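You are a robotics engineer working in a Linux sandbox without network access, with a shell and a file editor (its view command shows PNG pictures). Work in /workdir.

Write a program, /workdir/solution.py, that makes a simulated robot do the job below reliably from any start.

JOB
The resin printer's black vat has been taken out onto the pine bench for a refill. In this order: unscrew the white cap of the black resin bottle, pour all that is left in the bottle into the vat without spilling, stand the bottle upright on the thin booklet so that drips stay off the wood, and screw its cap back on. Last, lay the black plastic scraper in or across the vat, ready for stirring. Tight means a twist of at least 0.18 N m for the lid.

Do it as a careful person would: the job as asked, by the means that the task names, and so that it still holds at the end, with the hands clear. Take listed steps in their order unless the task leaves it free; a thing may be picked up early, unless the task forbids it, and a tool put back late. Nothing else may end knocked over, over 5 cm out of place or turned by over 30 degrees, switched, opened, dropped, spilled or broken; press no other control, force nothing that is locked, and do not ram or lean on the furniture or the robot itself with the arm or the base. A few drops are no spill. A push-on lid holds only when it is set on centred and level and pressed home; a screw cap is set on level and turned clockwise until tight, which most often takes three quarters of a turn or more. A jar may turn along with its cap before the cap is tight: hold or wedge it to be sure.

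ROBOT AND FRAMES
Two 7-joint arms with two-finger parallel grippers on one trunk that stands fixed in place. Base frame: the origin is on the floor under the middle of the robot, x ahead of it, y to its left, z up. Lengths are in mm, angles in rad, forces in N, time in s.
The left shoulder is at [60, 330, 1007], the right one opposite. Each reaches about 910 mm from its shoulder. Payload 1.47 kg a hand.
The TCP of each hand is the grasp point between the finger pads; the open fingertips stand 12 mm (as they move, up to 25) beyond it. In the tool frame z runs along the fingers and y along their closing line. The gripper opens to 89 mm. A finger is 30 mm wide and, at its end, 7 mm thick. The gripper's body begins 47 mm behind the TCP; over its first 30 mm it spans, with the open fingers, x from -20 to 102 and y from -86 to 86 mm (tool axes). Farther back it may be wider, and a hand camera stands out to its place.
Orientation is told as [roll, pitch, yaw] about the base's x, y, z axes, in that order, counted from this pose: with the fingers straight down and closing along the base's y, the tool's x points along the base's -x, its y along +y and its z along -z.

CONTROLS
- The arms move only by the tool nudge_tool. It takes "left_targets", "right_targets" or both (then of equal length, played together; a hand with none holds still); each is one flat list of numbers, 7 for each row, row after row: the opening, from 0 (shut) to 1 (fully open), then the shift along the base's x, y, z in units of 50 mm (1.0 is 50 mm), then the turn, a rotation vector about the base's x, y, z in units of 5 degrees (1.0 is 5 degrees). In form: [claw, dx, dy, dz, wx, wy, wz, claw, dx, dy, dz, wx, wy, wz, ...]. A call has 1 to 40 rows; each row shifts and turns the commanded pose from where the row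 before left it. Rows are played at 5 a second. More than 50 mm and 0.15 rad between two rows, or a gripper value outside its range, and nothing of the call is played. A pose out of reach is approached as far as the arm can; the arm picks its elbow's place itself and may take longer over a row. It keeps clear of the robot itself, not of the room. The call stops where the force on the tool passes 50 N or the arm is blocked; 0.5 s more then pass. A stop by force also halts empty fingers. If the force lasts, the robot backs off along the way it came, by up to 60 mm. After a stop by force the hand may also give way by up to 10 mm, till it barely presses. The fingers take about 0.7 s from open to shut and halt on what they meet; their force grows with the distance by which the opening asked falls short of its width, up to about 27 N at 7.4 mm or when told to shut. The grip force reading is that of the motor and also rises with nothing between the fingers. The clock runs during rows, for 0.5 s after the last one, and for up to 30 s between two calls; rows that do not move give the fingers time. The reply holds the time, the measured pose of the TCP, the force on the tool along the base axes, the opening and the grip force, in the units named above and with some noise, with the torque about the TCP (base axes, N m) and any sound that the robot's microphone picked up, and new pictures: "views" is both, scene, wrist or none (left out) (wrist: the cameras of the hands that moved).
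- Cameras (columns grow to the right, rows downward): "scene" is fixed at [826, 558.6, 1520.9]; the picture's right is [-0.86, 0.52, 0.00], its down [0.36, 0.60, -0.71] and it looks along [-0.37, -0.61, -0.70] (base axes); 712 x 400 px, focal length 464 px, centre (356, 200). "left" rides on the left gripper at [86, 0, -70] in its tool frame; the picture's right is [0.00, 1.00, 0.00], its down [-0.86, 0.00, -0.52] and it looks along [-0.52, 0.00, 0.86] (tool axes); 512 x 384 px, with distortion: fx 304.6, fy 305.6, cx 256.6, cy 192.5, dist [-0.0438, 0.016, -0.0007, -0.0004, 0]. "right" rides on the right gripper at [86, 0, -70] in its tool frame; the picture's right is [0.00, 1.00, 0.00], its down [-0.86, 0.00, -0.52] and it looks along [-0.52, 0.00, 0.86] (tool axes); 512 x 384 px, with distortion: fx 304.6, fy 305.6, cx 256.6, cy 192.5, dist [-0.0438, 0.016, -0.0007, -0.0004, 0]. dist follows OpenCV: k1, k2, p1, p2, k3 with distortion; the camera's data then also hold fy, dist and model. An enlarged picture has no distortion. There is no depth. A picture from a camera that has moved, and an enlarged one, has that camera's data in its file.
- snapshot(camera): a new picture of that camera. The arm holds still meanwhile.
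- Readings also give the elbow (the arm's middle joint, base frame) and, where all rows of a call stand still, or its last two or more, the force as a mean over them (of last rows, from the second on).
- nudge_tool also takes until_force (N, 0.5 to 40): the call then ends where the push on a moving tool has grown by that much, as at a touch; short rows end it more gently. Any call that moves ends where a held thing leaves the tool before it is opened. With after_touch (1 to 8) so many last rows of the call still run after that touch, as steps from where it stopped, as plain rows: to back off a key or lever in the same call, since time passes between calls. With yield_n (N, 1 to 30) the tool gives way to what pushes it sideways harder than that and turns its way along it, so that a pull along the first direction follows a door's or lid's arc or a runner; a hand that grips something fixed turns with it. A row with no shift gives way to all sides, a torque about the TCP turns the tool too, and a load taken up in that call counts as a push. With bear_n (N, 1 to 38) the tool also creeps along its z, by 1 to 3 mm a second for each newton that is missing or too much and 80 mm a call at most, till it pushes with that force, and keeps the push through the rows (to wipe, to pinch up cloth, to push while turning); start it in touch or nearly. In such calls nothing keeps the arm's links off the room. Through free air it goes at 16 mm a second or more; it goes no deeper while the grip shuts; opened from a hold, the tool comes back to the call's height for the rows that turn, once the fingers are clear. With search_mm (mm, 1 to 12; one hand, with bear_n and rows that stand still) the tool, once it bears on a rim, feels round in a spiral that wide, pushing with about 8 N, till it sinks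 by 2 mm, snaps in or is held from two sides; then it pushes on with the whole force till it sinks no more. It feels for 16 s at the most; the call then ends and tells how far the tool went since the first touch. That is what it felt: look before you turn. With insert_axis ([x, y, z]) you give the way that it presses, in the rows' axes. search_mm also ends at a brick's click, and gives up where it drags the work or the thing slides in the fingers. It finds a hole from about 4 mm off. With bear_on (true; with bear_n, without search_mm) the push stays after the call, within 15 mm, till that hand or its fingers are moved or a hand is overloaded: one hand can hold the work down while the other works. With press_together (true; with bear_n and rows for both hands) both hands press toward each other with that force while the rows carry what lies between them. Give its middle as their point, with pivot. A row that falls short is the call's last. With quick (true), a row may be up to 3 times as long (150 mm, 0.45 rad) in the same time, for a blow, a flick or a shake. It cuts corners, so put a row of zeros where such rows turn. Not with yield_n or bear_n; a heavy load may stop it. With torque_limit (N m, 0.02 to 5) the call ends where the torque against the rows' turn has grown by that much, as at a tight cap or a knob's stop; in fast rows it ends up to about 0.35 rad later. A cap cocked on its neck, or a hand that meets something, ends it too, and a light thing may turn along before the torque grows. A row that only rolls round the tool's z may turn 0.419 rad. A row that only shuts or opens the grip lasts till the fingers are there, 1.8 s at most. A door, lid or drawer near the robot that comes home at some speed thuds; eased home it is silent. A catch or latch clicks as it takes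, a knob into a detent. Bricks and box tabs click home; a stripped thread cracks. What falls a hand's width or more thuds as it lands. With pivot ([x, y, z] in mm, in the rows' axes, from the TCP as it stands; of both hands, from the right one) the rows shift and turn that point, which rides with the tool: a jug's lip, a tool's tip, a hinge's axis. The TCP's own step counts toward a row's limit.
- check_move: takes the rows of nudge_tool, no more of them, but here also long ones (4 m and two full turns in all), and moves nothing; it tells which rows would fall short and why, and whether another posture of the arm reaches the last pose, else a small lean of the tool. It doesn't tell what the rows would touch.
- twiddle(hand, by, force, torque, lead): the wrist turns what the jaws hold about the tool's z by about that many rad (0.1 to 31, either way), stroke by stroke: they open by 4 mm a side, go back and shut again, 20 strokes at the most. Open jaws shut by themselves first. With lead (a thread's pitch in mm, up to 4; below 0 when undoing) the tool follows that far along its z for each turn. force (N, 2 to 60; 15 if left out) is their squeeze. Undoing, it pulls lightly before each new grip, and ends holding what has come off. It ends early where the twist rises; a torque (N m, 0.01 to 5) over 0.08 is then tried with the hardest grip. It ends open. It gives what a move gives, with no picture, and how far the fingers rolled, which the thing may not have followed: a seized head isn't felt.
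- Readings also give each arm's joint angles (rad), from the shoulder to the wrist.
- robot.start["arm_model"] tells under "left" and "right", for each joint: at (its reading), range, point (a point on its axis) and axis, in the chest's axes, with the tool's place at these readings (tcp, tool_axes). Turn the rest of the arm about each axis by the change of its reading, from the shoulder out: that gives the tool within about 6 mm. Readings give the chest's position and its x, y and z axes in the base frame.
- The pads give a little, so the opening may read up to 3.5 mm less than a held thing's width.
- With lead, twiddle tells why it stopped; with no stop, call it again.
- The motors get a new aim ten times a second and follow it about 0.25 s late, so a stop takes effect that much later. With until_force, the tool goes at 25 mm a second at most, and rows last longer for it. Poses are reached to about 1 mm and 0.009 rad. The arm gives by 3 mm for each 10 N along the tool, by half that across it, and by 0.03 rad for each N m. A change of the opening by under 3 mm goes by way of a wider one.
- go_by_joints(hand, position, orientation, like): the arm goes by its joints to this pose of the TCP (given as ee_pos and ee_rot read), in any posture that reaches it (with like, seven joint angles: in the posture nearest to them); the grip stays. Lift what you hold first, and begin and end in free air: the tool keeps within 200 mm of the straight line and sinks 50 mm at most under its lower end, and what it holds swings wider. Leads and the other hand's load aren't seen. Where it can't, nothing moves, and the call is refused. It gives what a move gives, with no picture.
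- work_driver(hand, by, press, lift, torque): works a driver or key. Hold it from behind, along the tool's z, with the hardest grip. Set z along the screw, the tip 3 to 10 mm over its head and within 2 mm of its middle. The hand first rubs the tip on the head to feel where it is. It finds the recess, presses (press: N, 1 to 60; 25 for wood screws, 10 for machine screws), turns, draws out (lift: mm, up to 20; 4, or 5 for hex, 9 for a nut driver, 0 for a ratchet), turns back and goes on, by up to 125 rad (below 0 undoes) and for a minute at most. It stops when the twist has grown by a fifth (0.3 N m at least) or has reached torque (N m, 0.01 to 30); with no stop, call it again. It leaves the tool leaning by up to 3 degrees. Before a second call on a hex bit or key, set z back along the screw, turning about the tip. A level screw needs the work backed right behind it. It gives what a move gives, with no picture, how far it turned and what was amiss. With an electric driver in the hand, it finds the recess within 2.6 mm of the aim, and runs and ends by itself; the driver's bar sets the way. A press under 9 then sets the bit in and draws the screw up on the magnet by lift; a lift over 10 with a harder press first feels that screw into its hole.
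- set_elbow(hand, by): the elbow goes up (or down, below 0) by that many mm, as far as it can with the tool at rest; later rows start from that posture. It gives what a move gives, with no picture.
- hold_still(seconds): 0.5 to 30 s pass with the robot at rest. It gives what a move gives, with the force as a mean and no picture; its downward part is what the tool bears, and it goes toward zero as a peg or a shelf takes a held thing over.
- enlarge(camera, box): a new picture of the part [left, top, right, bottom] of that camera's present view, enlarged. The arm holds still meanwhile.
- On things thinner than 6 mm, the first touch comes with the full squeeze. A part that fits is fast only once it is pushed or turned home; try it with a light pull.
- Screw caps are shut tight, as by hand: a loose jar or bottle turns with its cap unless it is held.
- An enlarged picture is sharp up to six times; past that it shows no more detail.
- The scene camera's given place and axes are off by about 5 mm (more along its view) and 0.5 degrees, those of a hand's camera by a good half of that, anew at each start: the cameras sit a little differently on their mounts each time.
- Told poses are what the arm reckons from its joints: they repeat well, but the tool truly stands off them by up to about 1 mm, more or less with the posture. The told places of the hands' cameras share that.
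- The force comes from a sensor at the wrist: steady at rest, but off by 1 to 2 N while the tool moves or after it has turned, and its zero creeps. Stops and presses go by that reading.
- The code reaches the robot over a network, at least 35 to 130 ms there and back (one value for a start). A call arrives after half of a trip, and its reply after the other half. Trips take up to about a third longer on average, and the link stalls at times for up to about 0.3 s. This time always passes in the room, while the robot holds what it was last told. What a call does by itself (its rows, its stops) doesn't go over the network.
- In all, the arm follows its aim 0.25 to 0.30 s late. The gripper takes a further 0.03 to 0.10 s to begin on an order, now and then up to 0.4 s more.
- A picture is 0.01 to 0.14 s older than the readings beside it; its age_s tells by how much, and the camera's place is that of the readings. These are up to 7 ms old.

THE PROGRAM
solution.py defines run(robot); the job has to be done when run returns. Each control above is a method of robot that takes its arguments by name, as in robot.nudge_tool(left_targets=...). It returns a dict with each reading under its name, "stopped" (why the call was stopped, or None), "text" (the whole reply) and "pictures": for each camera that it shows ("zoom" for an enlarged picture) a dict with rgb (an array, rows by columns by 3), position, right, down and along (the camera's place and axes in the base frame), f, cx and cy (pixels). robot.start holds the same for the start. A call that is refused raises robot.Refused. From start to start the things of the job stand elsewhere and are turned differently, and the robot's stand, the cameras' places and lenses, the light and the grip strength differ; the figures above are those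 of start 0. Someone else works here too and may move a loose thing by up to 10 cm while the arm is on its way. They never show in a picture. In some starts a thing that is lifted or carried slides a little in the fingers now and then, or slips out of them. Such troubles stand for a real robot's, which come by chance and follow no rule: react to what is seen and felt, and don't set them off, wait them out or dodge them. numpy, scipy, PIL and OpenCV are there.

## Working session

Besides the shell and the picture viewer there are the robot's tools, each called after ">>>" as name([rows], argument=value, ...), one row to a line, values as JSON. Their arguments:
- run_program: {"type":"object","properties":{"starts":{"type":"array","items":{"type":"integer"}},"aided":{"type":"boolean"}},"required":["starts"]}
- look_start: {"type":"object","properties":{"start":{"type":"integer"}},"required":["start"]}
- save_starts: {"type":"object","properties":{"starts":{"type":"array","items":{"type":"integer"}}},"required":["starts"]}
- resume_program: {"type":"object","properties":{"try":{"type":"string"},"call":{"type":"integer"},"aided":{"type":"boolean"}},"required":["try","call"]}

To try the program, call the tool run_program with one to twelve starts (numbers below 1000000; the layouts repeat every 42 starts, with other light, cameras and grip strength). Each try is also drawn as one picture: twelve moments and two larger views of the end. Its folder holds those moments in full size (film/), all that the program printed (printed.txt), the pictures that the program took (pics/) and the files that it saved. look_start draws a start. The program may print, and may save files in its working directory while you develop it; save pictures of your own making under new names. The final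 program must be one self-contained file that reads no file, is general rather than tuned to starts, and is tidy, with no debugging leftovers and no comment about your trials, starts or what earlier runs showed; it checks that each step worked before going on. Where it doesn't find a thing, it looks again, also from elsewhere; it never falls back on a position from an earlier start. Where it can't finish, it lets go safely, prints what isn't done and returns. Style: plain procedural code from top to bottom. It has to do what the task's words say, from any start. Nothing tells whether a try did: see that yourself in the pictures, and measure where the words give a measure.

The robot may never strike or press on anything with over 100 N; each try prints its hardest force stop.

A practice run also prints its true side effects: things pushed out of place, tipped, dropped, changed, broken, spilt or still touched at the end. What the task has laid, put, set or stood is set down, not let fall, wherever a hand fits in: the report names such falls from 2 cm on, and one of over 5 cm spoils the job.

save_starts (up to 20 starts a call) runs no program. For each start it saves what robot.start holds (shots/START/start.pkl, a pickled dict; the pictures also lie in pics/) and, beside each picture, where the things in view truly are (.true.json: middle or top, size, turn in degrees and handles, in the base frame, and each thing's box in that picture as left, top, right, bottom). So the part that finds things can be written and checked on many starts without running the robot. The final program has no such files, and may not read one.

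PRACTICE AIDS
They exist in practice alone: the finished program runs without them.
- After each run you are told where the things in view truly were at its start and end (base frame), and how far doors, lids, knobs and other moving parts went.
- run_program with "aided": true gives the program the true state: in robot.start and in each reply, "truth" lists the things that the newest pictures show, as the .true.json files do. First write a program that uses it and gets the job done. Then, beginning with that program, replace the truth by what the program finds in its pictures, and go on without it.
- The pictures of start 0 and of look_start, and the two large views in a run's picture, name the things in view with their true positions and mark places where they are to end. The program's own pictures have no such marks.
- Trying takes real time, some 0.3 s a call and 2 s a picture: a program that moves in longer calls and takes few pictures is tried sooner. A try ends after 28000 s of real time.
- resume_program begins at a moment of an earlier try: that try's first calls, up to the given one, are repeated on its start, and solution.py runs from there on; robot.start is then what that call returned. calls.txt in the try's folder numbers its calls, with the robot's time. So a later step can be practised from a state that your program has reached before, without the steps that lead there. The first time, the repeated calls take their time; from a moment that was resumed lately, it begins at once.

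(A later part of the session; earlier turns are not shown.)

```bash
cd /workdir && cat src/e_job.py
```

```text
# ---------------------------------------------------------------- taking and putting

def backed_off(goal, distance):
    """The pose from which a grip is entered and to which it is left: behind a side grip, above any other."""
    back, up = (1.5, 0.3) if goal[2, 2] > -0.35 else (0.3 * length(goal[:2, 2]), 1.0)
    return shift(*placed(turn(z=heading_of(goal)), [-back * distance, 0, up * distance])) @ goal


def hover(hand, goal, distance):
    pose = backed_off(goal, distance)
    return raised(hand, pose, pose[2, 3])


def take(name, choose_grip):
    """Grip a standing thing. choose_grip gives the hand, its pose, the opening to go in with and the width to expect."""
    for _ in range(6):
        hand, goal, gap, expected = choose_grip()
        if other(hand) not in HELD:
            go_home(other(hand))
        claw(hand, max(gap, 70))
        above = hover(hand, goal, 70)
        travel(hand, above)
        before = THINGS[name]
        if not locate(name, [look(hand)]):
            find(name)
            continue
        if has_moved(name, before, 12):
            continue
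        spin = yaw_of(THINGS[name]) - yaw_of(before) if name in YAWS else 0
        goal = shift(*THINGS[name][:3, 3]) @ turn(z=spin) @ shift(*-before[:3, 3]) @ goal
        CLAW[hand] = gap / 89
        glide(hand, hover(hand, goal, 40))
        if not still_there(name, [look(hand)], 5):
            continue
        feel(hand, goal, 4, stride=5)
        if length(difference(tool(hand), goal)[0]) < 4 and still_there(name, [look(hand)], 7):
            claw(hand, 0)
            if abs(width(hand) - expected) < 5:
                HELD[hand] = {"name": name, "pose": inverse(tool(hand)) @ THINGS[name], "width": width(hand), "gap": gap}
                look_at_load(hand)
                return hand
            claw(hand, gap)
        glide(hand, above)
    raise Trouble(f"the {name} could not be gripped")


def release(hand):
    claw(hand, HELD.pop(hand)["gap"])


def tool_for(hand, pose):
    """The tool pose that brings a hand's load to this pose."""
    return pose @ inverse(HELD[hand]["pose"])


def upright_at(hand, place, heading):
    """The tool pose with this heading that stands a hand's round load upright on a place."""
    return tool_for(hand, shift(*place[:3, 3]) @ turn(z=heading - heading_of(tool_for(hand, np.eye(4)))))


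def set_down(hand, goal, tolerance=6):
    """Lower the load until it bears. Tells whether that was at the expected height."""
    glide(hand, shift(z=max(tool(hand)[2, 3] - goal[2, 3], 6)) @ goal)
    touched = feel(hand, shift(z=-10) @ goal)
    return touched and abs(tool(hand)[2, 3] - goal[2, 3]) < tolerance


def leave(hand):
    release(hand)
    glide(hand, hover(hand, tool(hand), 20), hover(hand, tool(hand), 65), stride=15)


def free_spots(near, things, room, step=12):
    """Places on the bench with this much room round them, nearest first."""
    points = placed(THINGS["bench"], block((50, 340), (50, 640), (0, 0), step=step)[::2])
    points = points[distance_to(things, points, level=True) > room]
    return [shift(*point) for point in points[np.argsort(length(points[:, :2] - near[:2, 3]))]]


# ---------------------------------------------------------------- the bottle

def reach(hand, place):
    return length(place[:2, 3] - shoulder(hand)[:2])


def side_heading(place):
    return bearing("right", place) + 14


def side_grip(place):
    return shift(*place[:3, 3]) @ shift(z=BOTTLE_HOLD) @ pointing(side_heading(place), 80)


def cap_grip(place, heading, tilt):
    """Tool pose on a cap whose lower edge is at this place; a leaning tool puts the pads' low corners on its axis."""
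    return shift(*place[:3, 3]) @ shift(z=2) @ pointing(heading, tilt) @ shift(15 * min(tilt / 40, 1), 0, -fingertip(36))


def cap_on(bottle):
    return bottle @ shift(z=CAP_SEAT)


def workable(place, margin):
    """Whether the right hand can hold the bottle here while the left turns its cap from above."""
    things = without(THINGS, "bottle")
    turns = [cap_grip(shift(z=30) @ cap_on(place), side_heading(place) + angle, 0) for angle in (-40, 40)]
    return (reach("right", place) < 865 - margin and gripper_room(side_grip(place), 89, things) > 8
            and all(stretch("left", pose) < STRETCH - margin and gripper_room(pose, 54, things) > 8 for pose in turns))


def work_place():
    for room in (70, 55, 45):
        for spot in free_spots(THINGS["bottle"], without(THINGS, "bottle"), room):
            if workable(spot, 12):
                return spot
    raise Trouble("no free place to open the bottle")


def left_grip_on_cap():
    cap = cap_on(THINGS["bottle"])
    for tilt, aside in itertools.product((0, 20, 30, 40, 50, 58), (0, -20, 20)):
        goal = cap_grip(cap, bearing("left", cap) + aside, tilt)
        if stretch("left", goal) < STRETCH - 8 and posture("left", goal, 60, without(THINGS, "bottle")) is not None:
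            return "left", goal, 60, 35.5
    raise Trouble("the bottle is out of reach")


def carry_bottle(hand, place, heading):
    """Carry the bottle low over the bench to just above a place."""
    glide(hand, shift(z=max(0, BENCH + 16 - THINGS["bottle"][2, 3])) @ tool(hand), stride=8)
    look_at_load(hand)
    travel(hand, shift(z=16) @ upright_at(hand, place, heading))
    look_at_load(hand)


def move_bottle(hand):
    """Stand the bottle where both hands can work on it, and keep hold of it."""
    place = work_place()
    heading = side_heading(place) if hand == "right" else heading_of(tool(hand))
    carry_bottle(hand, place, heading)
    if not set_down(hand, upright_at(hand, place, heading)):
        raise Trouble("the bottle did not come to stand on the bench")


def hold_bottle():
    """Take the bottle from the side with the right hand; the left first fetches one that stands too far for that."""
    if holding("right", "bottle"):
        return
    if holding("left", "bottle") or (reach("right", THINGS["bottle"]) > 865 and "cap" not in THINGS):
        if not holding("left", "bottle"):
            take("bottle", left_grip_on_cap)
        move_bottle("left")
        leave("left")
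    take("bottle", right_grip_on_body)


def right_grip_on_body():
    if reach("right", THINGS["bottle"]) > 875:
        raise Trouble("the bottle is too far for the right hand")
    if not wrist_is_up("right"):
        go_home("left")
        go_home("right")
        change_posture("right", side_ready(), True)
    return "right", side_grip(THINGS["bottle"]), 89, 69.5


def unscrew_cap():
    if "cap" in THINGS:
        return
    hold_bottle()
    bottle = THINGS["bottle"]
    if bottle[2, 3] > BENCH + 6 or not workable(bottle, 0):
        move_bottle("right")
    look_at_load("right")
    cap, middle = cap_on(THINGS["bottle"]), heading_of(tool("right"))
    claw("left", 54)
    travel("left", hover("left", cap_grip(cap, middle - 40, 0), 45))
    glide("left", shift(z=24) @ cap_grip(cap, middle - 40, 0))
    if feel("left", cap_grip(cap, middle - 40, 0), 5, stride=4):
        raise Trouble("the left fingers met something on their way round the cap")
    for stroke in range(12):
        grips = [cap_grip(shift(z=min(0.75 * (stroke + part), 3)) @ cap, middle - 40 + 80 * part, 0)
                 for part in np.linspace(0, 1, 15)]
        glide("left", grips[0])
        claw("left", 0)
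        if abs(width("left") - 35.5) > 4 or play("left", grips[1:]):
            raise Trouble("the left hand could not turn the cap")
        if stroke >= 3 and not feel("left", shift(z=12) @ tool("left"), 4, stride=1):
            break
        claw("left", 48)
    else:
        raise Trouble("the cap does not come off")
    held = {"name": "cap", "pose": inverse(cap_grip(np.eye(4), 0, 0)), "width": width("left"), "gap": 54}
    glide("left", shift(z=14) @ tool("left"), stride=6)
    if abs(width("left") - 35.5) > 4:
        raise Trouble("the fingers slid off the cap")
    HELD["left"] = held
    follow_held()


def parking(near):
    """A left tool pose that stands the cap on the bench where the right hand can fetch it."""
    things = without(THINGS, "cap")
    later = dict(things, bottle=THINGS["booklet"])
    for spot in free_spots(near, things, 55) + free_spots(near, things, 35):
        if reach("left", spot) > 705 or reach("right", spot) > 845 or right_grip_on_cap(spot, 40, later) is None:
            continue
        for heading in (50, 20, 80, -10, -40):
            goal = cap_grip(spot, heading, 0)
            angles = posture("left", goal, 54, things)
            if angles is not None and room_between_arms("left", angles) > 15:
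                return goal
    raise Trouble("no free place for the cap")


def bottle_over_vat(aside=0):
    glide("right", shift(z=max(0, BENCH + 16 - THINGS["bottle"][2, 3])) @ tool("right"), stride=8)
    travel("right", shift(aside / 3, -aside) @ pouring_pose(0))
    look_at_load("right")


def park_cap():
    if holding("left", "cap"):
        place = THINGS["bottle"]
        glide("left", raised("left", shift(-20, 100) @ tool("left"), tool("left")[2, 3] + 20), stride=15)
        bottle_over_vat(aside=100)
        goal = parking(place)
        travel("left", shift(z=15) @ goal)
        look_at_load("left")
        if not set_down("left", goal):
            raise Trouble("the cap did not come to stand on the bench")
        leave("left")
    go_home("left")


def pouring_pose(roll):
    """Tool pose, rolled about the fingers, with the bottle's lip over the vat and everything clear of the rim."""
    vat, held = THINGS["vat"], HELD["right"]["pose"]
    pose = upright_at("right", vat, side_heading(vat) + 4) @ turn(z=roll)
    lip = placed(pose, placed(held, [0, 0, 158]) + [0, 14, 0])
    spout = (pose @ held)[:2, 2] * 8
    hull = np.vstack([placed(held, SURFACE["bottle"]), GRIPPER_BODY, *finger_parts(70)])
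    return shift(*(vat[:2, 3] - lip[:2] - spout), BENCH + 45 - placed(pose, hull)[:, 2].min()) @ pose


def roll_bottle(first, last, step):
    count = int(abs(last - first) / step) + 1
    if play("right", [pouring_pose(roll) for roll in np.linspace(first, last, count + 1)[1:]]):
        raise Trouble("the right hand met something over the vat")


def load(hand, seconds):
    call("hold_still", seconds=seconds)
    follow_held()
    return -STATE[hand + "_mean force"][2]


def watch(name):
    """Make sure with the left camera that a thing has stayed put, else find it anew. Tells whether it had stayed."""
    before = THINGS[name]
    if not still_there(name, [look("left")], 10):
        find(name)
    return not has_moved(name, before, 10)


def pour():
    hold_bottle()
    watch("vat")
    for _ in range(4):
        bottle_over_vat()
        roll_bottle(0, 45, 4)
        level = pouring_pose(0)
        if watch("vat"):
            break
        glide("right", shift(z=15) @ level)
    else:
        raise Trouble("the vat does not stay put")
    rolls = (45, 75, 95, 110, 130, 152)
    for first, last in zip(rolls, rolls[1:]):
        look_at_load("right")
        roll_bottle(first, last, 1.0)
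        load("right", 1.5)
    weights = [load("right", 3), load("right", 3)]
    while len(weights) < 4 or (weights[-3] - weights[-1] > 0.03 and len(weights) < 12):
        weights.append(load("right", 3))
    roll_bottle(rolls[-1], 0, 4)


def stand_on_booklet():
    hold_bottle()
    find("booklet")
    for _ in range(4):
        carry_bottle("right", shift(z=4) @ THINGS["booklet"], side_heading(THINGS["booklet"]))
        if watch("booklet"):
            break
    booklet = THINGS["booklet"]
    if not set_down("right", upright_at("right", shift(z=4) @ booklet, side_heading(booklet))):
        raise Trouble("the bottle did not come to stand on the booklet")
    leave("right")
    views = [look(hand) for hand in HANDS]
    if not locate("bottle", views[:1]):
        raise Trouble("the bottle is not seen standing")
    if locate("booklet", views) and apart(THINGS["bottle"], THINGS["booklet"]) > 20:
        raise Trouble("the bottle is off the middle of the booklet")


# ---------------------------------------------------------------- the cap

def right_grip_on_cap(cap, tilt, things):
    for aside in (0, 20, -20, 40, -40, 65, -65):
        goal = cap_grip(cap, bearing("right", cap) + aside, tilt)
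        if posture("right", goal, 56, things) is not None:
            return goal
    return None


def screwing_plan():
    """Tool tilt, middle heading and half stroke with which the right hand can turn the cap where the bottle stands."""
    cap, things = cap_on(THINGS["bottle"]), without(THINGS, "bottle", "cap")
    for tilt, half in ((0, 36), (15, 32), (28, 28), (40, 28), (40, 20), (46, 20), (52, 20), (58, 16)):
        for aside in (0, -20, 20, -45, 45):
            middle = bearing("right", cap) + aside
            if all(posture("right", cap_grip(cap, middle + angle, tilt), 50, things) is not None
                   for angle in (-half, 0, half)):
                return tilt, middle, half
    raise Trouble("the bottle's neck is out of reach")


def grip_for_capping():
    for tilt in (40, 48, 56):
        goal = right_grip_on_cap(THINGS["cap"], tilt, without(THINGS, "cap"))
        seat = right_grip_on_cap(cap_on(THINGS["bottle"]), tilt, without(THINGS, "cap", "bottle"))
        if goal is not None and seat is not None:
            return "right", goal, 56, 35.5
    raise Trouble("the cap is out of reach")


def seat_cap():
    if not holding("right", "cap"):
        go_home("left")
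        go_home("right")
        find("bottle", "cap")
        take("cap", grip_for_capping)
        glide("right", hover("right", tool("right"), 16), stride=8)
    heading = bearing("right", THINGS["bottle"])
    seat = upright_at("right", cap_on(THINGS["bottle"]), heading)
    travel("right", shift(*placed(turn(z=heading), [-50, 0, 40])) @ seat)
    look_at_load("right")
    before = THINGS["bottle"]
    if not locate("bottle", [look("right")]):
        find("bottle")
        raise Trouble("the bottle's neck was not in view")
    if has_moved("bottle", before, 15):
        raise Trouble("the bottle has been moved")
    seat = upright_at("right", cap_on(THINGS["bottle"]), heading)
    glide("right", shift(z=24) @ seat, stride=12)
    if not set_down("right", shift(z=2) @ seat, 4):
        glide("right", shift(z=30) @ seat, stride=8)
        raise Trouble("the cap did not go over the neck")
    HELD["right"]["gap"] = 48
    release("right")


def pressed(poses, forces):
    """Commanded poses that make the springy right arm press straight down while the tool stays at these poses."""
    angles, commands = joints("right"), []
    for pose, force in zip(poses, forces):
        angles = solve("right", pose, angles)[0]
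        slopes = jacobian(*chain("right", angles))
        give = slopes @ (slopes[2] * -force / JOINT_STIFFNESS)
        commands.append(stepped(pose, give[:3], np.degrees(give[3:])))
    return commands


def screw_stroke(cap, plan, press, twist):
    """Turn the cap clockwise once, pressing the bottle onto the booklet to hold it. Tells whether the twist was met."""
    tilt, middle, half = plan
    grips = [cap_grip(cap, middle + angle, tilt) for angle in np.arange(half, -half - 1, -4)]
    glide("right", grips[0])
    unloaded = STATE["right_mean force"][2]
    claw("right", 0)
    if abs(width("right") - 35.5) > 4:
        raise Trouble("the cap is not between the fingers")
    light = pressed([grips[0]] * 6, [4, 8, 12, 12, 12, 12])
    stopped = play("right", light, start=grips[0])
    press *= 12 / np.clip(STATE["right_mean force"][2] - unloaded, 8, 14)
    around = pressed(grips, [press] * len(grips))
    if stopped or play("right", line(light[-1], around[0], 8), start=light[-1]):
        raise Trouble("the right hand could not press on the cap")
    stopped = play("right", around[1:], start=around[0], torque_limit=twist)
    if not stopped:
        play("right", line(around[-1], grips[-1], 8), start=around[-1])
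    claw("right", 48)
    return bool(stopped) and "torque" in stopped


def tighten_cap():
    plan = screwing_plan()
    cap = shift(z=0.5) @ cap_on(THINGS["bottle"])
    claw("right", 48)
    glide("right", shift(z=30) @ tool("right"), stride=12)
    travel("right", shift(z=30) @ cap_grip(cap, plan[1] + plan[2], plan[0]))
    stages = [(16, 0.12), (34, 0.26), (34, 0.26)]
    for _ in range(int(400 / plan[2])):
        if screw_stroke(cap, plan, *stages[0]):
            stages.pop(0)
        if not stages:
            break
    glide("right", hover("right", tool("right"), 20), hover("right", tool("right"), 65), stride=15)
    if stages:
        raise Trouble("the cap did not become tight")
    del THINGS["cap"]


# ---------------------------------------------------------------- the scraper

def scraper_grips():
    """Grips on the handle, handiest first: tool pose in the scraper's frame, opening to go in with, width held."""
    grips = []
    for tilt in (0, 15, 30, 40, 50, 58):
        corner = shift(15 * (tilt > 0))
        for heading, along, lean in itertools.product((0, 180), (22, 42, 62), (0, 6, -6)):
            pose = (shift(along, 0, 2 + 0.45 * abs(lean)) @ turn(z=heading) @ turn(x=lean) @ pointing(0, tilt)
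                    @ corner @ shift(z=-fingertip(24)))
            grips.append((tilt + 4 * abs(lean) + abs(along - 35) / 3, pose, 42, 23))
        for heading in (90, -90):
            pose = shift(43.5, 0, 6.5) @ pointing(heading, tilt) @ corner @ shift(z=-fingertip(72))
            grips.append((tilt + 100, pose, 84, 74))
    return [grip[1:] for grip in sorted(grips, key=lambda grip: grip[0])]


def places_in_vat():
    return [THINGS["vat"] @ shift(z=7) @ turn(z=angle) for angle in (0, 180, 12, -12, 168, 192)]


def can_put(hand, grip, gap, places, things, heading):
    """Those of the places where a hand can lay the scraper with a grip, coming from this heading."""
    for place in places:
        toward = bearing(hand, place)
        if (abs(wrapped(heading_of(place @ grip) - toward) - wrapped(heading - toward)) < 170
                and posture(hand, place @ grip, gap, things) is not None):
            yield place


def scraper_moves(scraper, places, things, grips):
    """The ways to move the scraper to one of these places: hand, tool pose, opening, width and place."""
    things = without(things, "scraper")
    for (grip, gap, expected), hand in itertools.product(grips, HANDS):
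        goal = scraper @ grip
        if posture(hand, goal, gap, things) is not None:
            for place in can_put(hand, grip, gap, places, things, heading_of(goal)):
                yield hand, goal, gap, expected, place


def scraper_plan(later):
    """The next move of the scraper, given the things as they will stand when it is due: into the vat if one grip
    does that, else to a free place from which one does. Gives the move and whether it is the last."""
    scraper, grips = THINGS["scraper"], scraper_grips()
    firm = [grip for grip in grips if grip[1] < 60]
    move = next(scraper_moves(scraper, places_in_vat(), later, firm), None)
    if move:
        return move, True
    others, handy = without(THINGS, "scraper"), []
    level = [grip for grip in firm if abs(grip[0][2, 1]) < 0.01 and grip[0][2, 2] < -0.8]
    for spot, yaw in itertools.product(free_spots(scraper, others, 35, step=25), range(0, 360, 20)):
        place = spot @ turn(z=yaw)
        if (len(handy) < 150 and on_bench(place, 80)
                and distance_to(others, placed(place, SURFACE["scraper"]), level=True).min() > 15
                and next(scraper_moves(place, places_in_vat()[:2], later, level[::3]), None)):
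            handy.append(place)
    handy.sort(key=lambda place: apart(place, scraper) + abs(wrapped(yaw_of(place) - yaw_of(scraper))))
    move = next(scraper_moves(scraper, handy, THINGS, grips), None)
    if move is None:
        raise Trouble("the scraper is out of reach")
    return move, False


def lay_scraper(hand, place, height):
    """Carry the held scraper to this height over a place."""
    glide(hand, hover(hand, tool(hand), 18), stride=6)
    look_at_load(hand)
    travel(hand, shift(z=height) @ tool_for(hand, place))
    look_at_load(hand)


def make_scraper_handy(later=None):
    """Move the scraper nearer if it could not be brought into the vat from where it lies."""
    for _ in range(3):
        things = later or dict(THINGS, bottle=THINGS["booklet"])
        if not HELD:
            if scraper_plan(things)[1]:
                return
            take("scraper", lambda: remember_move(things))
        hand, place = next(iter(HELD)), STATE["scraper place"]
        lay_scraper(hand, place, 18)
        if not set_down(hand, tool_for(hand, place), 8):
            raise Trouble("the scraper did not come to lie on the bench")
        leave(hand)
        if not locate("scraper", [look(hand)]):
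            find("scraper")


def remember_move(things):
    *grip, STATE["scraper place"] = scraper_plan(things)[0]
    return grip


def scraper_into_vat():
    if not HELD:
        for hand in HANDS:
            go_home(hand)
        find("bottle", "vat", "scraper")
        make_scraper_handy(THINGS)
        take("scraper", lambda: remember_move(THINGS))
    hand = next(iter(HELD))
    for _ in range(4):
        grip, vat = inverse(HELD[hand]["pose"]), THINGS["vat"]
        place = next(can_put(hand, grip, 36, places_in_vat(), without(THINGS, "scraper"), heading_of(tool(hand))),
                     STATE["scraper place"])
        lay_scraper(hand, place, 45)
        if not still_there("vat", [look(hand), look(other(hand))], 8):
            find("vat")
        if not has_moved("vat", vat, 8):
            break
    if not set_down(hand, tool_for(hand, shift(*(THINGS["vat"] - vat)[:3, 3]) @ place), 12):
        raise Trouble("the scraper did not come to lie in the vat")
    leave(hand)


# ---------------------------------------------------------------- the job

def recover():
    """After a mishap: open and draw back the hands that hold nothing."""
    for hand in HANDS[::-1]:
        if hand not in HELD and tool(hand)[2, 3] < 1050:
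            claw(hand, 89 if wrist_is_up(hand) else min(89, max(54, width(hand) + 12)))
            glide(hand, hover(hand, tool(hand), 65), stride=15)


def attempt(step, tries=5):
    for number in range(tries):
        try:
            if number:
                recover()
            step()
            return True
        except (Trouble, STATE["robot"].Refused) as trouble:
            print(f"{step.__name__}: {trouble}")
    return False


def finish():
    for hand in HANDS:
        go_home(hand)


def run(robot):
    STATE.update(robot.start, robot=robot)
    CLAW.update(left=1.0, right=1.0)
    survey(robot.start["pictures"])
    for step in (make_scraper_handy, unscrew_cap, park_cap, pour, stand_on_booklet, seat_cap, tighten_cap,
                 scraper_into_vat, finish):
        if not attempt(step, 3):
            print("not done:", step.__name__)
            return
```

```bash
cd /workdir && cat src/b_see.py
```

```text
# ---------------------------------------------------------------- what things look like

BLADE = mirrored([(-80, 45, 0), (-80, 45, 1), (7, 13, 0), (7, 13, 5)])
HANDLE = np.vstack([block((7, 80), (-12, 12), (3, 9)), block((9, 78), (-9, 9), (0, 12))])
BODY = rings((35, 0), (35.3, 4), (35.3, 106), (33, 112), (14, 136))
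NECK = rings((15, 138), (15, 157.5))
COLLAR = rings((18.2, 139.7), (18.2, 141.2))
CAP = rings((18, 0), (18, 15), (17, 16))
VAT = np.vstack([rings((9.5, 0))[::3] + corner for corner in
                 np.vstack([block((-90.5, 90.5), (-58, 58), (30, 30)), block((-84.5, 84.5), (-52, 52), (0, 0))])])
BOOKLET = block((-50, 50), (-65, 65), (2, 4))
PAD = np.vstack([block((-15, 15), (44.4, 51.4), (-30, 10.5)), block((-13, 13), (44.4, 47), (12, 12)),
                 block((-15, 15), (53, 53), (-30, -30))])

# Convex parts of each thing by colour, for fitting outlines.
SHAPES = {
    "vat": {"dark": [VAT]},
    "booklet": {"white": [BOOKLET]},
    "scraper": {"dark": [BLADE, HANDLE]},
    "bottle": {"dark": [BODY], "white": [CAP + [0, 0, CAP_SEAT]]},
    "open bottle": {"dark": [BODY, NECK], "white": [COLLAR]},
    "cap": {"white": [CAP]},
    "fingers": {"dark": [PAD, PAD * [1, -1, 1]]},
}

# Level slices of each thing, for searching: height, colour, parts, and whether other colours surround the slice.
SLICES = {
    "vat": [(24, "dark", [VAT], True)],
    "booklet": [(4, "white", [BOOKLET], True)],
    "scraper": [(5, "dark", [BLADE, HANDLE], True)],
    "bottle": [(153, "white", [rings((19, 0))], True), (108, "dark", [rings((34, 0))], False),
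               (6, "plain", [rings((33, 0))], False)],
    "open bottle": [(150, "dark", [rings((12, 0))], False), (108, "dark", [rings((35, 0))], True),
                    (6, "plain", [rings((33, 0))], False)],
    "cap": [(11, "white", [rings((17, 0))], True)],
}
YAWS = {"vat": range(0, 180, 6), "booklet": range(0, 180, 6), "scraper": range(0, 360, 6)}

CELL = 3.0
GRID = np.stack(np.meshgrid(np.arange(420, 1040, CELL), np.arange(-440, 480, CELL), [0.0]), -1)[:, :, 0]
ON_BENCH = (30, 30, 0, 0, 0, 20)    # how far a fit may move a standing thing along and about its x, y and z


# ---------------------------------------------------------------- seeing

def ramp(values, zero, one):
    return np.clip((values - zero) / (one - zero), 0, 1)


def make_view(picture, mount):
    """A camera's pose and lens, with its picture sorted into colours."""
    red, _, blue = cv2.split(cv2.GaussianBlur(picture["rgb"].astype(np.float32), (0, 0), 0.6))
    plain = ramp((red - blue) / (red + 20), 0.2, 0.1)
    wood = red[(plain < 0.1) & (red > 60)]
    level = float(np.percentile(wood, 60)) if wood.size > 3000 else 140.0
    plain = np.maximum(plain, ramp(red / level, 0.45, 0.3))
    pose = shift(*picture["position"])
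    pose[:3, :3] = np.column_stack([picture["right"], picture["down"], picture["along"]])
    return {"pose": pose @ mount, "lens": picture, "plain": plain, "clear": np.ones_like(red),
            "wood": (1 - plain) * ramp(red / level, 0.5, 0.7),
            "dark": plain * ramp(red / level, 0.85, 0.65), "white": plain * ramp(blue / level, 0.65, 0.9),
            "tone": {"dark": -red / level, "white": blue / level}}


def project(view, points):
    lens = view["lens"]
    local = placed(inverse(view["pose"]), points)
    x, y = np.moveaxis(local[..., :2] / np.maximum(local[..., 2:], 5), -1, 0)
    k1, k2, p1, p2, k3 = lens["dist"]
    r = np.minimum(x * x + y * y, 1.5)
    gain = 1 + k1 * r + k2 * r ** 2 + k3 * r ** 3 + 2 * (p1 * y + p2 * x)
    return np.stack([lens["cx"] + lens["f"] * (x * gain + p2 * r),
                     lens["cy"] + lens["fy"] * (y * gain + p1 * r)], -1).astype(np.float32)


def sample(image, pixels):
    return cv2.remap(image, pixels.astype(np.float32), None, cv2.INTER_LINEAR)


def covered(view, parts, margin=5):
    """The view with the places blanked out where these convex parts appear."""
    clear = view["clear"].copy()
    for part in parts:
        part = part[placed(inverse(view["pose"]), part)[:, 2] > 20]
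        if len(part):
            hull = cv2.convexHull(project(view, part).astype(np.int32))
            cv2.fillConvexPoly(clear, hull, 0)
            cv2.polylines(clear, [hull], True, 0, 2 * margin)
    return dict(view, clear=clear)


def outline(view, parts):
    """Points along the joint silhouette of convex parts, and the outward direction of each in the picture."""
    corners = [part[cv2.convexHull(project(view, part), returnPoints=False)[:, 0]] for part in parts]
    points, normals = [], []
    for hull in corners:
        loop = np.vstack([hull, hull[:1]])
        edges = np.diff(project(view, loop), axis=0)
        run = np.r_[0, np.cumsum(length(edges))]
        marks = (np.arange(70) + 0.5) * run[-1] / 70
        spots = np.column_stack([np.interp(marks, run, column) for column in loop.T])
        along = edges[np.searchsorted(run, marks) - 1]
        others = [project(view, other) for other in corners if other is not hull]
        outer = [all(cv2.pointPolygonTest(other, pixel.tolist(), True) < -1 for other in others)
                 for pixel in project(view, spots)]
        points.append(spots[outer])
        normals.append((along[:, ::-1] * [1, -1] / length(along)[:, None])[outer])
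    return np.vstack(points), np.vstack(normals)


def find_edges(view, colour, pixels, normals, reach):
    """For each outline point: how far out the colour ends, how plain that edge is, and whether it can be seen."""
    steps = np.arange(-reach - 1.5, reach + 1.6, 0.5)
    lines = pixels[:, None] + steps[None, :, None] * normals[:, None]
    tone = sample(view["tone"][colour], lines)
    drop = (tone[:, :-6] - tone[:, 6:]) * (0.3 + 0.7 * sample(view["plain"], lines - 2 * normals[:, None])[:, :-6])
    clear = sample(view["clear"], lines) > 0.99
    drop = np.maximum(drop, 0) * clear[:, :-6] * clear[:, 6:]
    steps = steps[3:-3]
    best = np.argmax(np.sqrt(drop) * (1 - 0.3 * (steps / reach) ** 2), axis=1)
    height = drop[np.arange(len(best)), best]
    peak = np.maximum(drop - 0.6 * height[:, None], 0) * (abs(steps - steps[best, None]) <= 2)
    return peak @ steps / (peak.sum(1) + 1e-9), ramp(height, 0.05, 0.15), clear[:, 2 * reach:2 * reach + 7].all(1)


def fit(views, name, pose, freedom=ON_BENCH, reaches=(10, 6, 4, 3, 3)):
    """Move a thing's outline onto its edges. Gives the pose, the share of the outline in view and the share that fits."""
    moves = [shift(*row[:3]) @ turn(*row[3:]) for row in 0.1 * np.eye(6)]
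    freedom, gone = np.array(freedom, float), np.zeros(6)
    for reach in reaches:
        rows = []
        for view, (colour, parts) in itertools.product(views, SHAPES[name].items()):
            points, normals = outline(view, [placed(pose, part) for part in parts])
            pixels, local = project(view, points), placed(inverse(pose), points)
            slopes = [10 * np.sum((project(view, placed(pose @ move, local)) - pixels) * normals, 1) for move in moves]
            rows.append(np.column_stack([*slopes, *find_edges(view, colour, pixels, normals, reach)]))
        rows = np.vstack(rows)
        slopes, (miss, strength, seen) = rows[:, :6] * freedom, rows[:, 6:].T
        step = np.zeros(6)
        for scale in (reach, reach / 2, reach / 3, reach / 4):
            weighted = slopes.T * (0.3 * seen * strength / (1 + ((miss - slopes @ step) / scale) ** 2) ** 2)
            step = np.linalg.solve(weighted @ slopes + np.eye(6), weighted @ miss - gone)
        gone += step
        pose = pose @ shift(*(step * freedom)[:3]) @ turn(*(step * freedom)[3:])
    fits = seen * (strength > 0.5) * (abs(miss - slopes @ step) < 1.5)
    return pose, seen.mean() * len(views), fits.sum() / max(seen.sum(), 1)


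def from_above(views, colour, height):
    """Sums over the views, on a level grid: of a colour where it can be seen, and of where it can be seen."""
    maps = [(view, project(view, GRID + [0, 0, height])) for view in views]
    return (sum(sample(view[colour] * view["clear"], pixels) for view, pixels in maps),
            sum(sample(view["clear"], pixels) for view, pixels in maps))


def search(views, name, height, allowed):
    """The few poses, standing at this height on the allowed cells, where the colours best match a thing."""
    maps = [from_above(views, colour, height + z) for z, colour, _, _ in SLICES[name]]
    yaws, scores = YAWS.get(name, [0]), []
    for yaw in yaws:
        score = allowed.astype(np.float32)
        for (_, _, parts, ringed), (colour, seen) in zip(SLICES[name], maps):
            half = int(length(np.vstack(parts)[:, :2]).max() / CELL) + 7
            inside = np.zeros((2 * half + 1, 2 * half + 1), np.float32)
            for part in parts:
                cells = np.rint(placed(turn(z=yaw), part)[:, :2] / CELL + half).astype(np.int32)
                cv2.fillConvexPoly(inside, cv2.convexHull(cells), 1)
            away = cv2.distanceTransform((1 - inside).astype(np.uint8), cv2.DIST_L2, 3)
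            ring = ((away > 1) & (away < 6)).astype(np.float32)
            for mask, wanted in [(inside, colour), (ring, seen - colour)][:1 + ringed]:
                hits, total = (cv2.filter2D(image, -1, mask / mask.sum(), borderType=cv2.BORDER_CONSTANT)
                               for image in (wanted, seen))
                score *= hits / (total + 0.1)
        scores.append(score)
    best, turns, poses = np.max(scores, 0), np.argmax(scores, 0), []
    while len(poses) < 3 and best.max() > 0.1:
        cell = np.unravel_index(np.argmax(best), best.shape)
        poses.append((best[cell], shift(*GRID[cell][:2], height) @ turn(z=yaws[turns[cell]])))
        best[length(GRID - GRID[cell]) < 30] = 0
    return poses


def find_bench_corner(views):
    """The bench's near right corner: where the wood begins along x and along y."""
    wood, seen = from_above(views, "wood", BENCH)
    corner = []
    for axis, strip, span in ((0, (-200, 300), (450, 650)), (1, (620, 880), (-370, -170))):
        places = GRID[..., axis].mean(axis)
        inside = (GRID[..., 1 - axis] > strip[0]) & (GRID[..., 1 - axis] < strip[1])
        share = (wood * inside).sum(axis) / ((seen * inside).sum(axis) + 1)
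        rise = np.convolve(share, np.repeat([1, 0, -1], [5, 1, 5]) / 5, "same") * (places > span[0]) * (places < span[1])
        if rise.max() < 0.15:
            raise Trouble("the edge of the bench was not found")
        corner.append(places[np.argmax(rise)])
    return shift(*corner, BENCH)
```

```bash
cd /workdir && cat dev/hook.py dev/measure.py dev/mkres.py dev/ed.py build.sh; cat lg; ls runs; cat dev/off.py
```

```text
# ======== dev hook
import pickle, traceback, time as _time, zlib
np.set_printoptions(suppress=True, precision=1, linewidth=220)
_LOG = open('log.txt', 'w'); _N = {'calls': 0, 'pic': 0, 'depth': 0}; _TRUE = {}
_NAMES = {'bottle': 'resin bottle', 'vat': 'resin vat', 'booklet': 'booklet', 'scraper': 'plastic scraper', 'cap': 'lid'}
def _log(*a): _LOG.write(' ' * _N['depth'] + ' '.join(str(x) for x in a) + '\n'); _LOG.flush()
def _fmt(x):
    if isinstance(x, np.ndarray) and x.shape == (4, 4): return f"<{x[0,3]:.0f},{x[1,3]:.0f},{x[2,3]:.0f} h{heading_of(x) if x[2,2]<.5 else yaw_of(x):.0f} t{np.degrees(np.arccos(min(1,abs(x[2,2])))):.0f}>"
    if isinstance(x, (tuple, list)) and len(x) < 7 and not any(isinstance(y, dict) for y in x): return '(' + ','.join(_fmt(y) for y in x) + ')'
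    if isinstance(x, (float, np.floating)): return f'{x:.2f}'
    return str(x) if isinstance(x, (str, int, bool, np.bool_, type(None))) else '_'
def _err(n):
    t = _TRUE.get(_NAMES.get(n))
    if n not in THINGS: return ''
    if not t: return f'{n} {_fmt(THINGS[n])}'
    c = placed(THINGS[n], [0, 0, {'bottle': 79, 'vat': 15, 'booklet': 2, 'scraper': 6, 'cap': 8}[n]])
    return f"{n} {_fmt(THINGS[n])} ERR {c - t['centre']}" + (f" {(yaw_of(THINGS[n]) - t['yaw'] + 90) % 180 - 90:.1f}" if n in YAWS else '') + f" truetilt {t['tilt']}"
_call = call
def call(control, **k):
    r = _call(control, **k); _N['calls'] += 1
    if control == 'snapshot':
        for t in r.get('truth') or []:
            o = _TRUE.get(t['name']); _TRUE[t['name']] = t
            if o and t['name'] in _NAMES.values() and length(np.subtract(o['centre'], t['centre'])) > 4 and t['name'] not in [_NAMES[h['name']] for h in HELD.values()] + ['lid'] * ('cap' not in THINGS): _log('## MOVED', t['name'], o['centre'], t['centre'], t['tilt'])
        p = dict(r['pictures'][k['camera']]); p['rgb'] = cv2.imencode('.png', p['rgb'])[1]
        pickle.dump(dict(pic=p, hand=k['camera'], STATE={a: b for a, b in STATE.items() if a not in ('robot', 'pictures')}, THINGS=THINGS, HELD=HELD, MOUNT=MOUNT, CLAW=CLAW, true=_TRUE), open(f"c{_N['calls']:03d}.pkl", 'wb'))
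        _log(f"[{_N['calls']}] snap {k['camera']}")
    else:
        h = k.get('hand') or ('left' if 'left_targets' in k else 'right')
        _log(f"[{_N['calls']}] t{r['time']:.0f} {control[:4]} {h[0]} {_fmt(tool(h))} F{r.get(h + '_mean force') or r[h + '_wrist_force']} T{r[h + '_torque']} w{width(h)} q{joints(h)}", (r['stopped'] or '')[:90], r.get('heard') or '')
    return r
def _wrap(name):
    f = globals()[name]
    def g(*a, **k):
        quiet = name in ('fit', 'search', 'screwing_plan', 'scraper_plan', 'work_place', 'calibrate', 'find_bench_corner', 'load')
        if not quiet: _log('>', name, *[_fmt(x) for x in a])
        _N['depth'] += 1; t = _time.process_time()
        try: r = f(*a, **k)
        except Exception as e:
            if not getattr(e, 'told', 0): _log('!!', name, repr(e)); e.told = 1
            raise
        finally: _N['depth'] -= 1
        if name in ('locate', 'still_there'): _log('<', r, _err(a[0]))
        elif name == 'look_at_load': _log('<', _err(HELD[a[0]]['name']), HELD[a[0]]['pose'][:3, 3])
        elif name == 'calibrate': _log('<', name, r, MOUNT[a[0]][:3, 3])
        elif r is not None: _log('<', name, _fmt(r), f'{_time.process_time() - t:.0f}s' if _time.process_time() - t > 2 else '')
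        return r
    g.__name__ = name; globals()[name] = g
for _n in 'fit search locate still_there look_at_load calibrate find_bench_corner find travel take set_down load screwing_plan scraper_plan work_place screw_stroke recover make_scraper_handy unscrew_cap park_cap pour stand_on_booklet seat_cap tighten_cap scraper_into_vat'.split():
    if _n in globals(): _wrap(_n)
_run = run
def run(robot):
    try: _run(robot)
    except Exception: _log(traceback.format_exc()); print(traceback.format_exc()[-600:])
    print('calls', _N['calls'], 'time', STATE['time'])

_stroke = screw_stroke
def screw_stroke(*a):
    r = _stroke(*a); t = {x['name']: x for x in STATE['robot'].snapshot(camera='right').get('truth') or []}; _N['calls'] += 1
    if 'lid' in t: _log('YAW', t['resin bottle']['yaw'], (t['lid']['yaw'] - t['resin bottle']['yaw']) % 360, t['lid']['centre'], t['lid']['tilt'], t.get('booklet', {}).get('yaw'))
    return r
def measure():
    go_home('right'); find('bottle'); take('bottle', right_grip_on_body); move_bottle('right'); look_at_load('right')
    cap, middle = cap_on(THINGS["bottle"]), heading_of(tool("right")); claw('left', 54)
    travel("left", hover("left", cap_grip(cap, middle - 40, 0), 45)); glide("left", cap_grip(cap, middle - 40, 0)); t0 = STATE['left_torque'][2]; claw('left', 0); out = []
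    for a in (2, 4, 6, 8, 12, 16, 20, 25):
        play('left', line(tool('left'), cap_grip(cap, middle - 40 + a, 0), swing=1.5)); out.append(round(t0 - STATE['left_torque'][2], 2))
    print('UNDO', out); _log('UNDO', out)
def scraper_into_vat(): measure()
def finish(): pass
# python3 dev/mkres.py RUN/snapshotcall  -> /tmp/res.py with restore(robot)
import sys,pickle,glob,base64
r,n=sys.argv[1].split('/'); f=[f for f in sorted(glob.glob(f'/workdir/runs/{r}*/c*.pkl')) if int(f[-7:-4])<=int(n)][-1]
d=pickle.load(open(f,'rb')); keep={k:d[k] for k in('THINGS','HELD','MOUNT','CLAW')}; keep['STATE']={k:v for k,v in d['STATE'].items() if k not in('truth','text')}
if 'DONE' in d: keep['DONE']=d['DONE']
open('/tmp/res.py','w').write(f'''
import base64
def restore(robot):
    for k,v in pickle.loads(base64.b64decode({base64.b64encode(pickle.dumps(keep))!r})).items(): globals()[k].update(v)
    STATE.update(robot.start, robot=robot)
def yaw():
    t = {{x['name']: x for x in STATE['robot'].snapshot(camera='right').get('truth') or []}}
    if 'lid' in t: _log('YAW', t['resin bottle']['yaw'], (t['lid']['yaw'] - t['resin bottle']['yaw']) % 360, t['lid']['centre'], t['lid']['tilt'], t.get('booklet', {{}}).get('yaw'))
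    return t
''')
import re,glob
def _files(): return sorted(glob.glob('/workdir/src/*.py'))
def sub(old,new):
    hits=[f for f in _files() if old in open(f).read()]
    assert len(hits)==1 and open(hits[0]).read().count(old)==1,(len(hits),old)
    s=open(hits[0]).read(); open(hits[0],'w').write(s.replace(old,new))
def fn(name,new):
    """replace a top-level function by new text"""
    for f in _files():
        s=open(f).read(); m=re.search(r'^def %s\(.*?(?=^\S|\Z)'%name,s,re.S|re.M)
        if m: open(f,'w').write(s[:m.start()]+(new.strip('\n')+'\n\n\n' if new else '')+s[m.end():]); return
    raise KeyError(name)
#!/bin/sh
# ./build.sh [extra dev files]  -> solution.py
cd /workdir; cat src/*.py "$@" > solution.py; python3 -m py_compile solution.py && wc -l solution.py
#!/bin/sh
# ./lg RUN_startS from to  : compact log (T=1 keeps torques, A=1 keeps everything)
[ -z "$T" ] && TT='s/ T\[[^]]*\]//'
[ -z "$A" ] && SK='plywood\| snap \|< search\|< fit\|> travel\|> look_at\|> still\|> locate' || SK='plywood'
sed -e "$TT" -e 's/ q\[[^]]*\]//; s/ truetilt 0//; s/  */ /g; s/, /,/g; s/stopped in row \([0-9]*\) ([a-z]* hand): the \([a-z]* [a-z]* [a-z]*\).*/STOP \1 \2/; s/ nudg//; s/\] t[0-9]* /] /' /workdir/runs/$1*/log.txt | awk -v a="$2" -v b="$3" '{ if (match($0,/^ ?\[[0-9]+\]/)) {s=$0; sub(/^ ?\[/,"",s); n=s+0} if (n>=a && n<=b) print }' | grep -v "$SK" | cut -c1-130
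003_start23
004_start23
005_start23
006_start23
007_start23
008_start23
009_start23
010_start5
011_start5
012_start23
012_start7
013_start23
import sys,time,pickle,glob; sys.path[:0]=['/workdir']
exec(''.join(open(f).read() for f in sorted(glob.glob('/workdir/src/*.py'))))
from common import load
np.set_printoptions(suppress=True,precision=2,linewidth=200)
def toolof(d,h):
    T=shift(*d[h+'_ee_pos']); T[:3,:3]=Rotation.from_euler('xyz',d[h+'_ee_rot']).as_matrix()@np.diag([-1,1,-1.]); return T
CAM=shift(86,0,-70); CAM[:3,:3]=np.column_stack([[0,1,0],[-.8560,0,-.5170],[-.5170,0,.8560]])
def mount_of(pic):
    v=make_view(pic,np.eye(4)); t=v['pose']@inverse(CAM)
    p,seen,q=fit([v],'fingers',t,(3,3,4,.3,.3,.3),(20,12,6,4,3))
    return inverse(v['pose'])@t@inverse(p)@v['pose']
def overlay(v,items,size=380,pad=12):
    uv=np.vstack([project(v,outline(v,[placed(P,p) for p in parts])[0]) for n,P in items for c,parts in SHAPES[n].items()])
    lo=np.clip(uv.min(0)-pad,0,[500,370]).astype(int); hi=np.clip(uv.max(0)+pad,lo+10,[512,384]).astype(int); k=size/(hi-lo).max()
    im=v['lens']['rgb'][lo[1]:hi[1],lo[0]:hi[0],::-1]; im=(255*(im/255)**.7*(.6+.4*v['clear'][lo[1]:hi[1],lo[0]:hi[0],None])).astype(np.uint8)
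    im=cv2.resize(im,None,fx=k,fy=k,interpolation=cv2.INTER_CUBIC)[:size,:size].copy()
    for u in (uv-lo+.5)*k-.5: cv2.circle(im,tuple(np.round(u).astype(int).tolist()),1,(0,255,0),-1)
    return np.pad(im,((0,size-im.shape[0]),(0,size-im.shape[1]),(0,0)))
def sheet(ims,cols=4,name='/tmp/m.png'):
    ims=ims+[0*ims[0]]*(-len(ims)%cols); cv2.imwrite(name,np.vstack([np.hstack(ims[i:i+cols]) for i in range(0,len(ims),cols)]))
def recall(f):
    """load a logged snapshot; gives the view as look() made it"""
    if not f.endswith('.pkl'): r,n=f.split('/'); f=glob.glob(f'/workdir/runs/{r}*/c{int(n):03d}.pkl')[0]
    d=pickle.load(open(f,'rb')); d['pic']['rgb']=cv2.imdecode(d['pic']['rgb'],1)
    for k in('STATE','THINGS','HELD','MOUNT','CLAW'): globals()[k].clear(); globals()[k].update(d[k])
    if len(MOUNT)<2: MOUNT.update(pickle.load(open(sorted(glob.glob(f[:f.rindex('/')]+'/c*.pkl'))[-1],'rb'))['MOUNT'])
    class R:
        def snapshot(self,camera): return {'pictures':{camera:d['pic']}}
    STATE['robot']=R(); STATE['true']=d['true']; STATE['hand']=d['hand']; return look(d['hand'])
def classes(v):
    im=v['lens']['rgb'][...,::-1]; c=np.dstack([v['white'],v['dark'],v['wood']])*255*(.4+.6*v['clear'][...,None])
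    return im,c.astype(np.uint8)
```

```bash
cd /workdir && T=1 A=1 ./lg 013 0 37 | cut -c1-260; ls runs/013*; sed -n 1,40p runs/013*/calls.txt | cut -c1-200 | tail -20
```

```text
[1] snap right
> still_there bottle _ 10
 < fit (<865,-210,784 h-2 t0>,0.86,0.93) 
< True bottle <865,-210,784 h-2 t0> ERR [0.8 1.3 0. ]
===== pos 26 0.3
[2] r <862,-213,959 h36 t40> F[-0.16,0.13,0.23] T[-0.03,0.01,-0.02] w48.4 
[3] r <862,-213,959 h36 t40> F[0.03,0.3,0.36] T[-0.04,0.01,-0.02] w35.7 
[4] r <862,-213,959 h36 t40> F[0.9,0.8,22.8] T[-0.08,-0.25,-0.04] w35.7 
[5] r <862,-213,959 h23 t40> F[-0.4,0.1,1.8] T[-0.01,0.08,0.0] w35.7 STOP 4 torque grew by
[6] r <862,-213,958 h23 t40> F[0.12,-0.13,0.19] T[0.05,0.03,0.04] w47.6 
YAW 173.0 15.0 [864.0,-211.0,938.0] 0 121.0
[7] snap right
> still_there bottle _ 10
 < fit (<865,-210,784 h1 t0>,0.85,0.92) 
< True bottle <865,-210,784 h1 t0> ERR [1.1 0.5 0. ]
===== pos 34 0.3
[8] r <862,-213,958 h36 t40> F[0.19,-0.12,-0.02] T[0.02,-0.02,0.01] w47.6 
[9] r <862,-213,958 h36 t40> F[0.02,-0.04,-0.08] T[0.0,0.0,0.0] w34.8 
[10] r <862,-214,958 h37 t40> F[1.9,1.1,21.3] T[0.12,-0.21,-0.01] w34.8 
[11] r <862,-214,958 h30 t40> F[-0.1,-0.6,2.0] T[-0.14,-0.02,-0.02] w34.8 STOP 3 torque grew by
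[12] r <862,-214,958 h30 t40> F[-0.2,-0.22,0.31] T[0.02,-0.02,0.0] w48.1 
YAW 170.0 12.0 [865.0,-213.0,938.0] 0 121.0
[13] snap right
> still_there bottle _ 10
 < fit (<866,-212,784 h6 t0>,0.86,0.92) 
< True bottle <866,-212,784 h6 t0> ERR [0.7 0.8 0. ]
===== pos 34 0.3
[14] r <862,-214,960 h36 t40> F[-0.13,0.07,0.1] T[0.0,-0.02,-0.01] w48.1 
[15] r <862,-214,960 h36 t40> F[-0.12,-0.1,0.15] T[0.0,0.0,0.0] w35.7 
[16] r <862,-215,959 h36 t40> F[1.4,0.7,22.2] T[0.09,-0.25,-0.08] w35.7 
[17] r <863,-216,960 h33 t40> F[-0.8,-0.3,2.9] T[-0.27,0.13,-0.05] w35.7 STOP 3 torque grew by
[18] r <863,-216,958 h33 t40> F[0.02,0.04,0.32] T[0.0,0.01,0.0] w48.4 
YAW 167.0 12.0 [865.0,-214.0,938.0] 0 121.0
[19] snap right
> still_there bottle _ 10
 < fit (<866,-213,784 h7 t0>,0.86,0.95) 
< True bottle <866,-213,784 h7 t0> ERR [0.9 0.9 0. ]
===== bear 34 0.3
[20] r <863,-215,959 h36 t40> F[0.04,0.07,0.13] T[-0.01,0.0,0.0] w48.4 
[21] r <863,-215,960 h37 t40> F[-0.06,0.04,0.68] T[0.01,-0.01,0.01] w35.7 
[22] r <862,-217,959 h36 t40> F[1.8,0.8,23.5] T[-0.04,-0.27,-0.03] w35.7 
[23] r <863,-216,960 h26 t40> F[-0.8,0.2,2.4] T[0.01,0.07,-0.01] w35.7 STOP 4 torque grew by
[24] r <864,-217,958 h26 t40> F[-0.01,0.02,0.26] T[0.01,0.0,-0.01] w47.6 
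YAW 158.0 11.0 [866.0,-215.0,938.0] 0 120.0
[25] snap right
> still_there bottle _ 10
 < fit (<866,-215,784 h12 t0>,0.86,0.94) 
< True bottle <866,-215,784 h12 t0> ERR [0.2 0.4 0. ]
===== bear 34 0.3
[26] r <863,-217,958 h36 t40> F[-0.03,0.0,-0.15] T[0.02,0.0,0.02] w47.6 
[27] r <863,-217,958 h37 t40> F[0.02,0.06,0.05] T[0.0,0.0,0.0] w35.1 
[28] r <863,-217,958 h37 t40> F[0.8,0.5,22.3] T[0.09,-0.23,-0.02] w35.1 
[29] r <864,-218,958 h27 t40> F[-0.4,0.0,2.1] T[-0.07,0.09,-0.01] w35.1 STOP 3 torque grew by
[30] r <864,-218,957 h27 t40> F[0.04,0.12,0.4] T[-0.02,0.01,-0.01] w48.4 
YAW 149.0 11.0 [867.0,-216.0,938.0] 0 120.0
[31] snap right
> still_there bottle _ 10
 < fit (<868,-216,784 h14 t0>,0.86,0.96) 
< True bottle <868,-216,784 h14 t0> ERR [0.7 0.3 0. ]
===== bear 34 0.36
[32] r <865,-218,959 h36 t40> F[0.07,0.15,0.1] T[0.01,0.0,0.01] w48.4 
[33] r <865,-218,959 h36 t40> F[0.07,-0.14,0.05] T[0.01,0.01,0.03] w35.1 
[34] r <864,-219,959 h36 t40> F[1.1,0.9,22.2] T[-0.03,-0.14,-0.01] w35.1 
[35] r <866,-218,959 h22 t41> F[-0.2,-0.4,2.3] T[-0.16,-0.01,-0.06] w35.1 STOP 5 torque grew by
[36] r <866,-218,958 h22 t41> F[0.09,-0.03,0.33] T[-0.01,0.02,-0.01] w48.4 
YAW 137.0 9.0 [869.0,-218.0,938.0] 0 120.0
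> travel right <560,-230,1160 h15 t49>
 [37] r <559,-230,1160 h15 t49> F[-0.55,0.1,0.25] T[0.01,0.01,0.01] w48.4 
c001.pkl
c007.pkl
c013.pkl
c019.pkl
c025.pkl
c031.pkl
c039.pkl
c040.pkl
c044.pkl
c046.pkl
c048.pkl
c050.pkl
c052.pkl
c054.pkl
c057.pkl
calls.txt
film
film.png
log.txt
pics
printed.txt
solution.py
21 29.2 s snapshot
22 30.6 s nudge_tool
23 30.7 s snapshot
24 32.9 s nudge_tool
25 33.0 s snapshot
26 34.2 s nudge_tool
27 36.6 s nudge_tool
28 38.0 s nudge_tool
29 40.2 s nudge_tool
30 42.6 s nudge_tool
31 43.5 s go_by_joints
32 46.5 s go_by_joints
33 47.7 s nudge_tool
34 51.7 s nudge_tool
35 51.8 s snapshot
36 53.5 s nudge_tool
37 53.5 s snapshot
38 56.7 s nudge_tool
39 56.8 s snapshot
40 58.5 s nudge_tool
```

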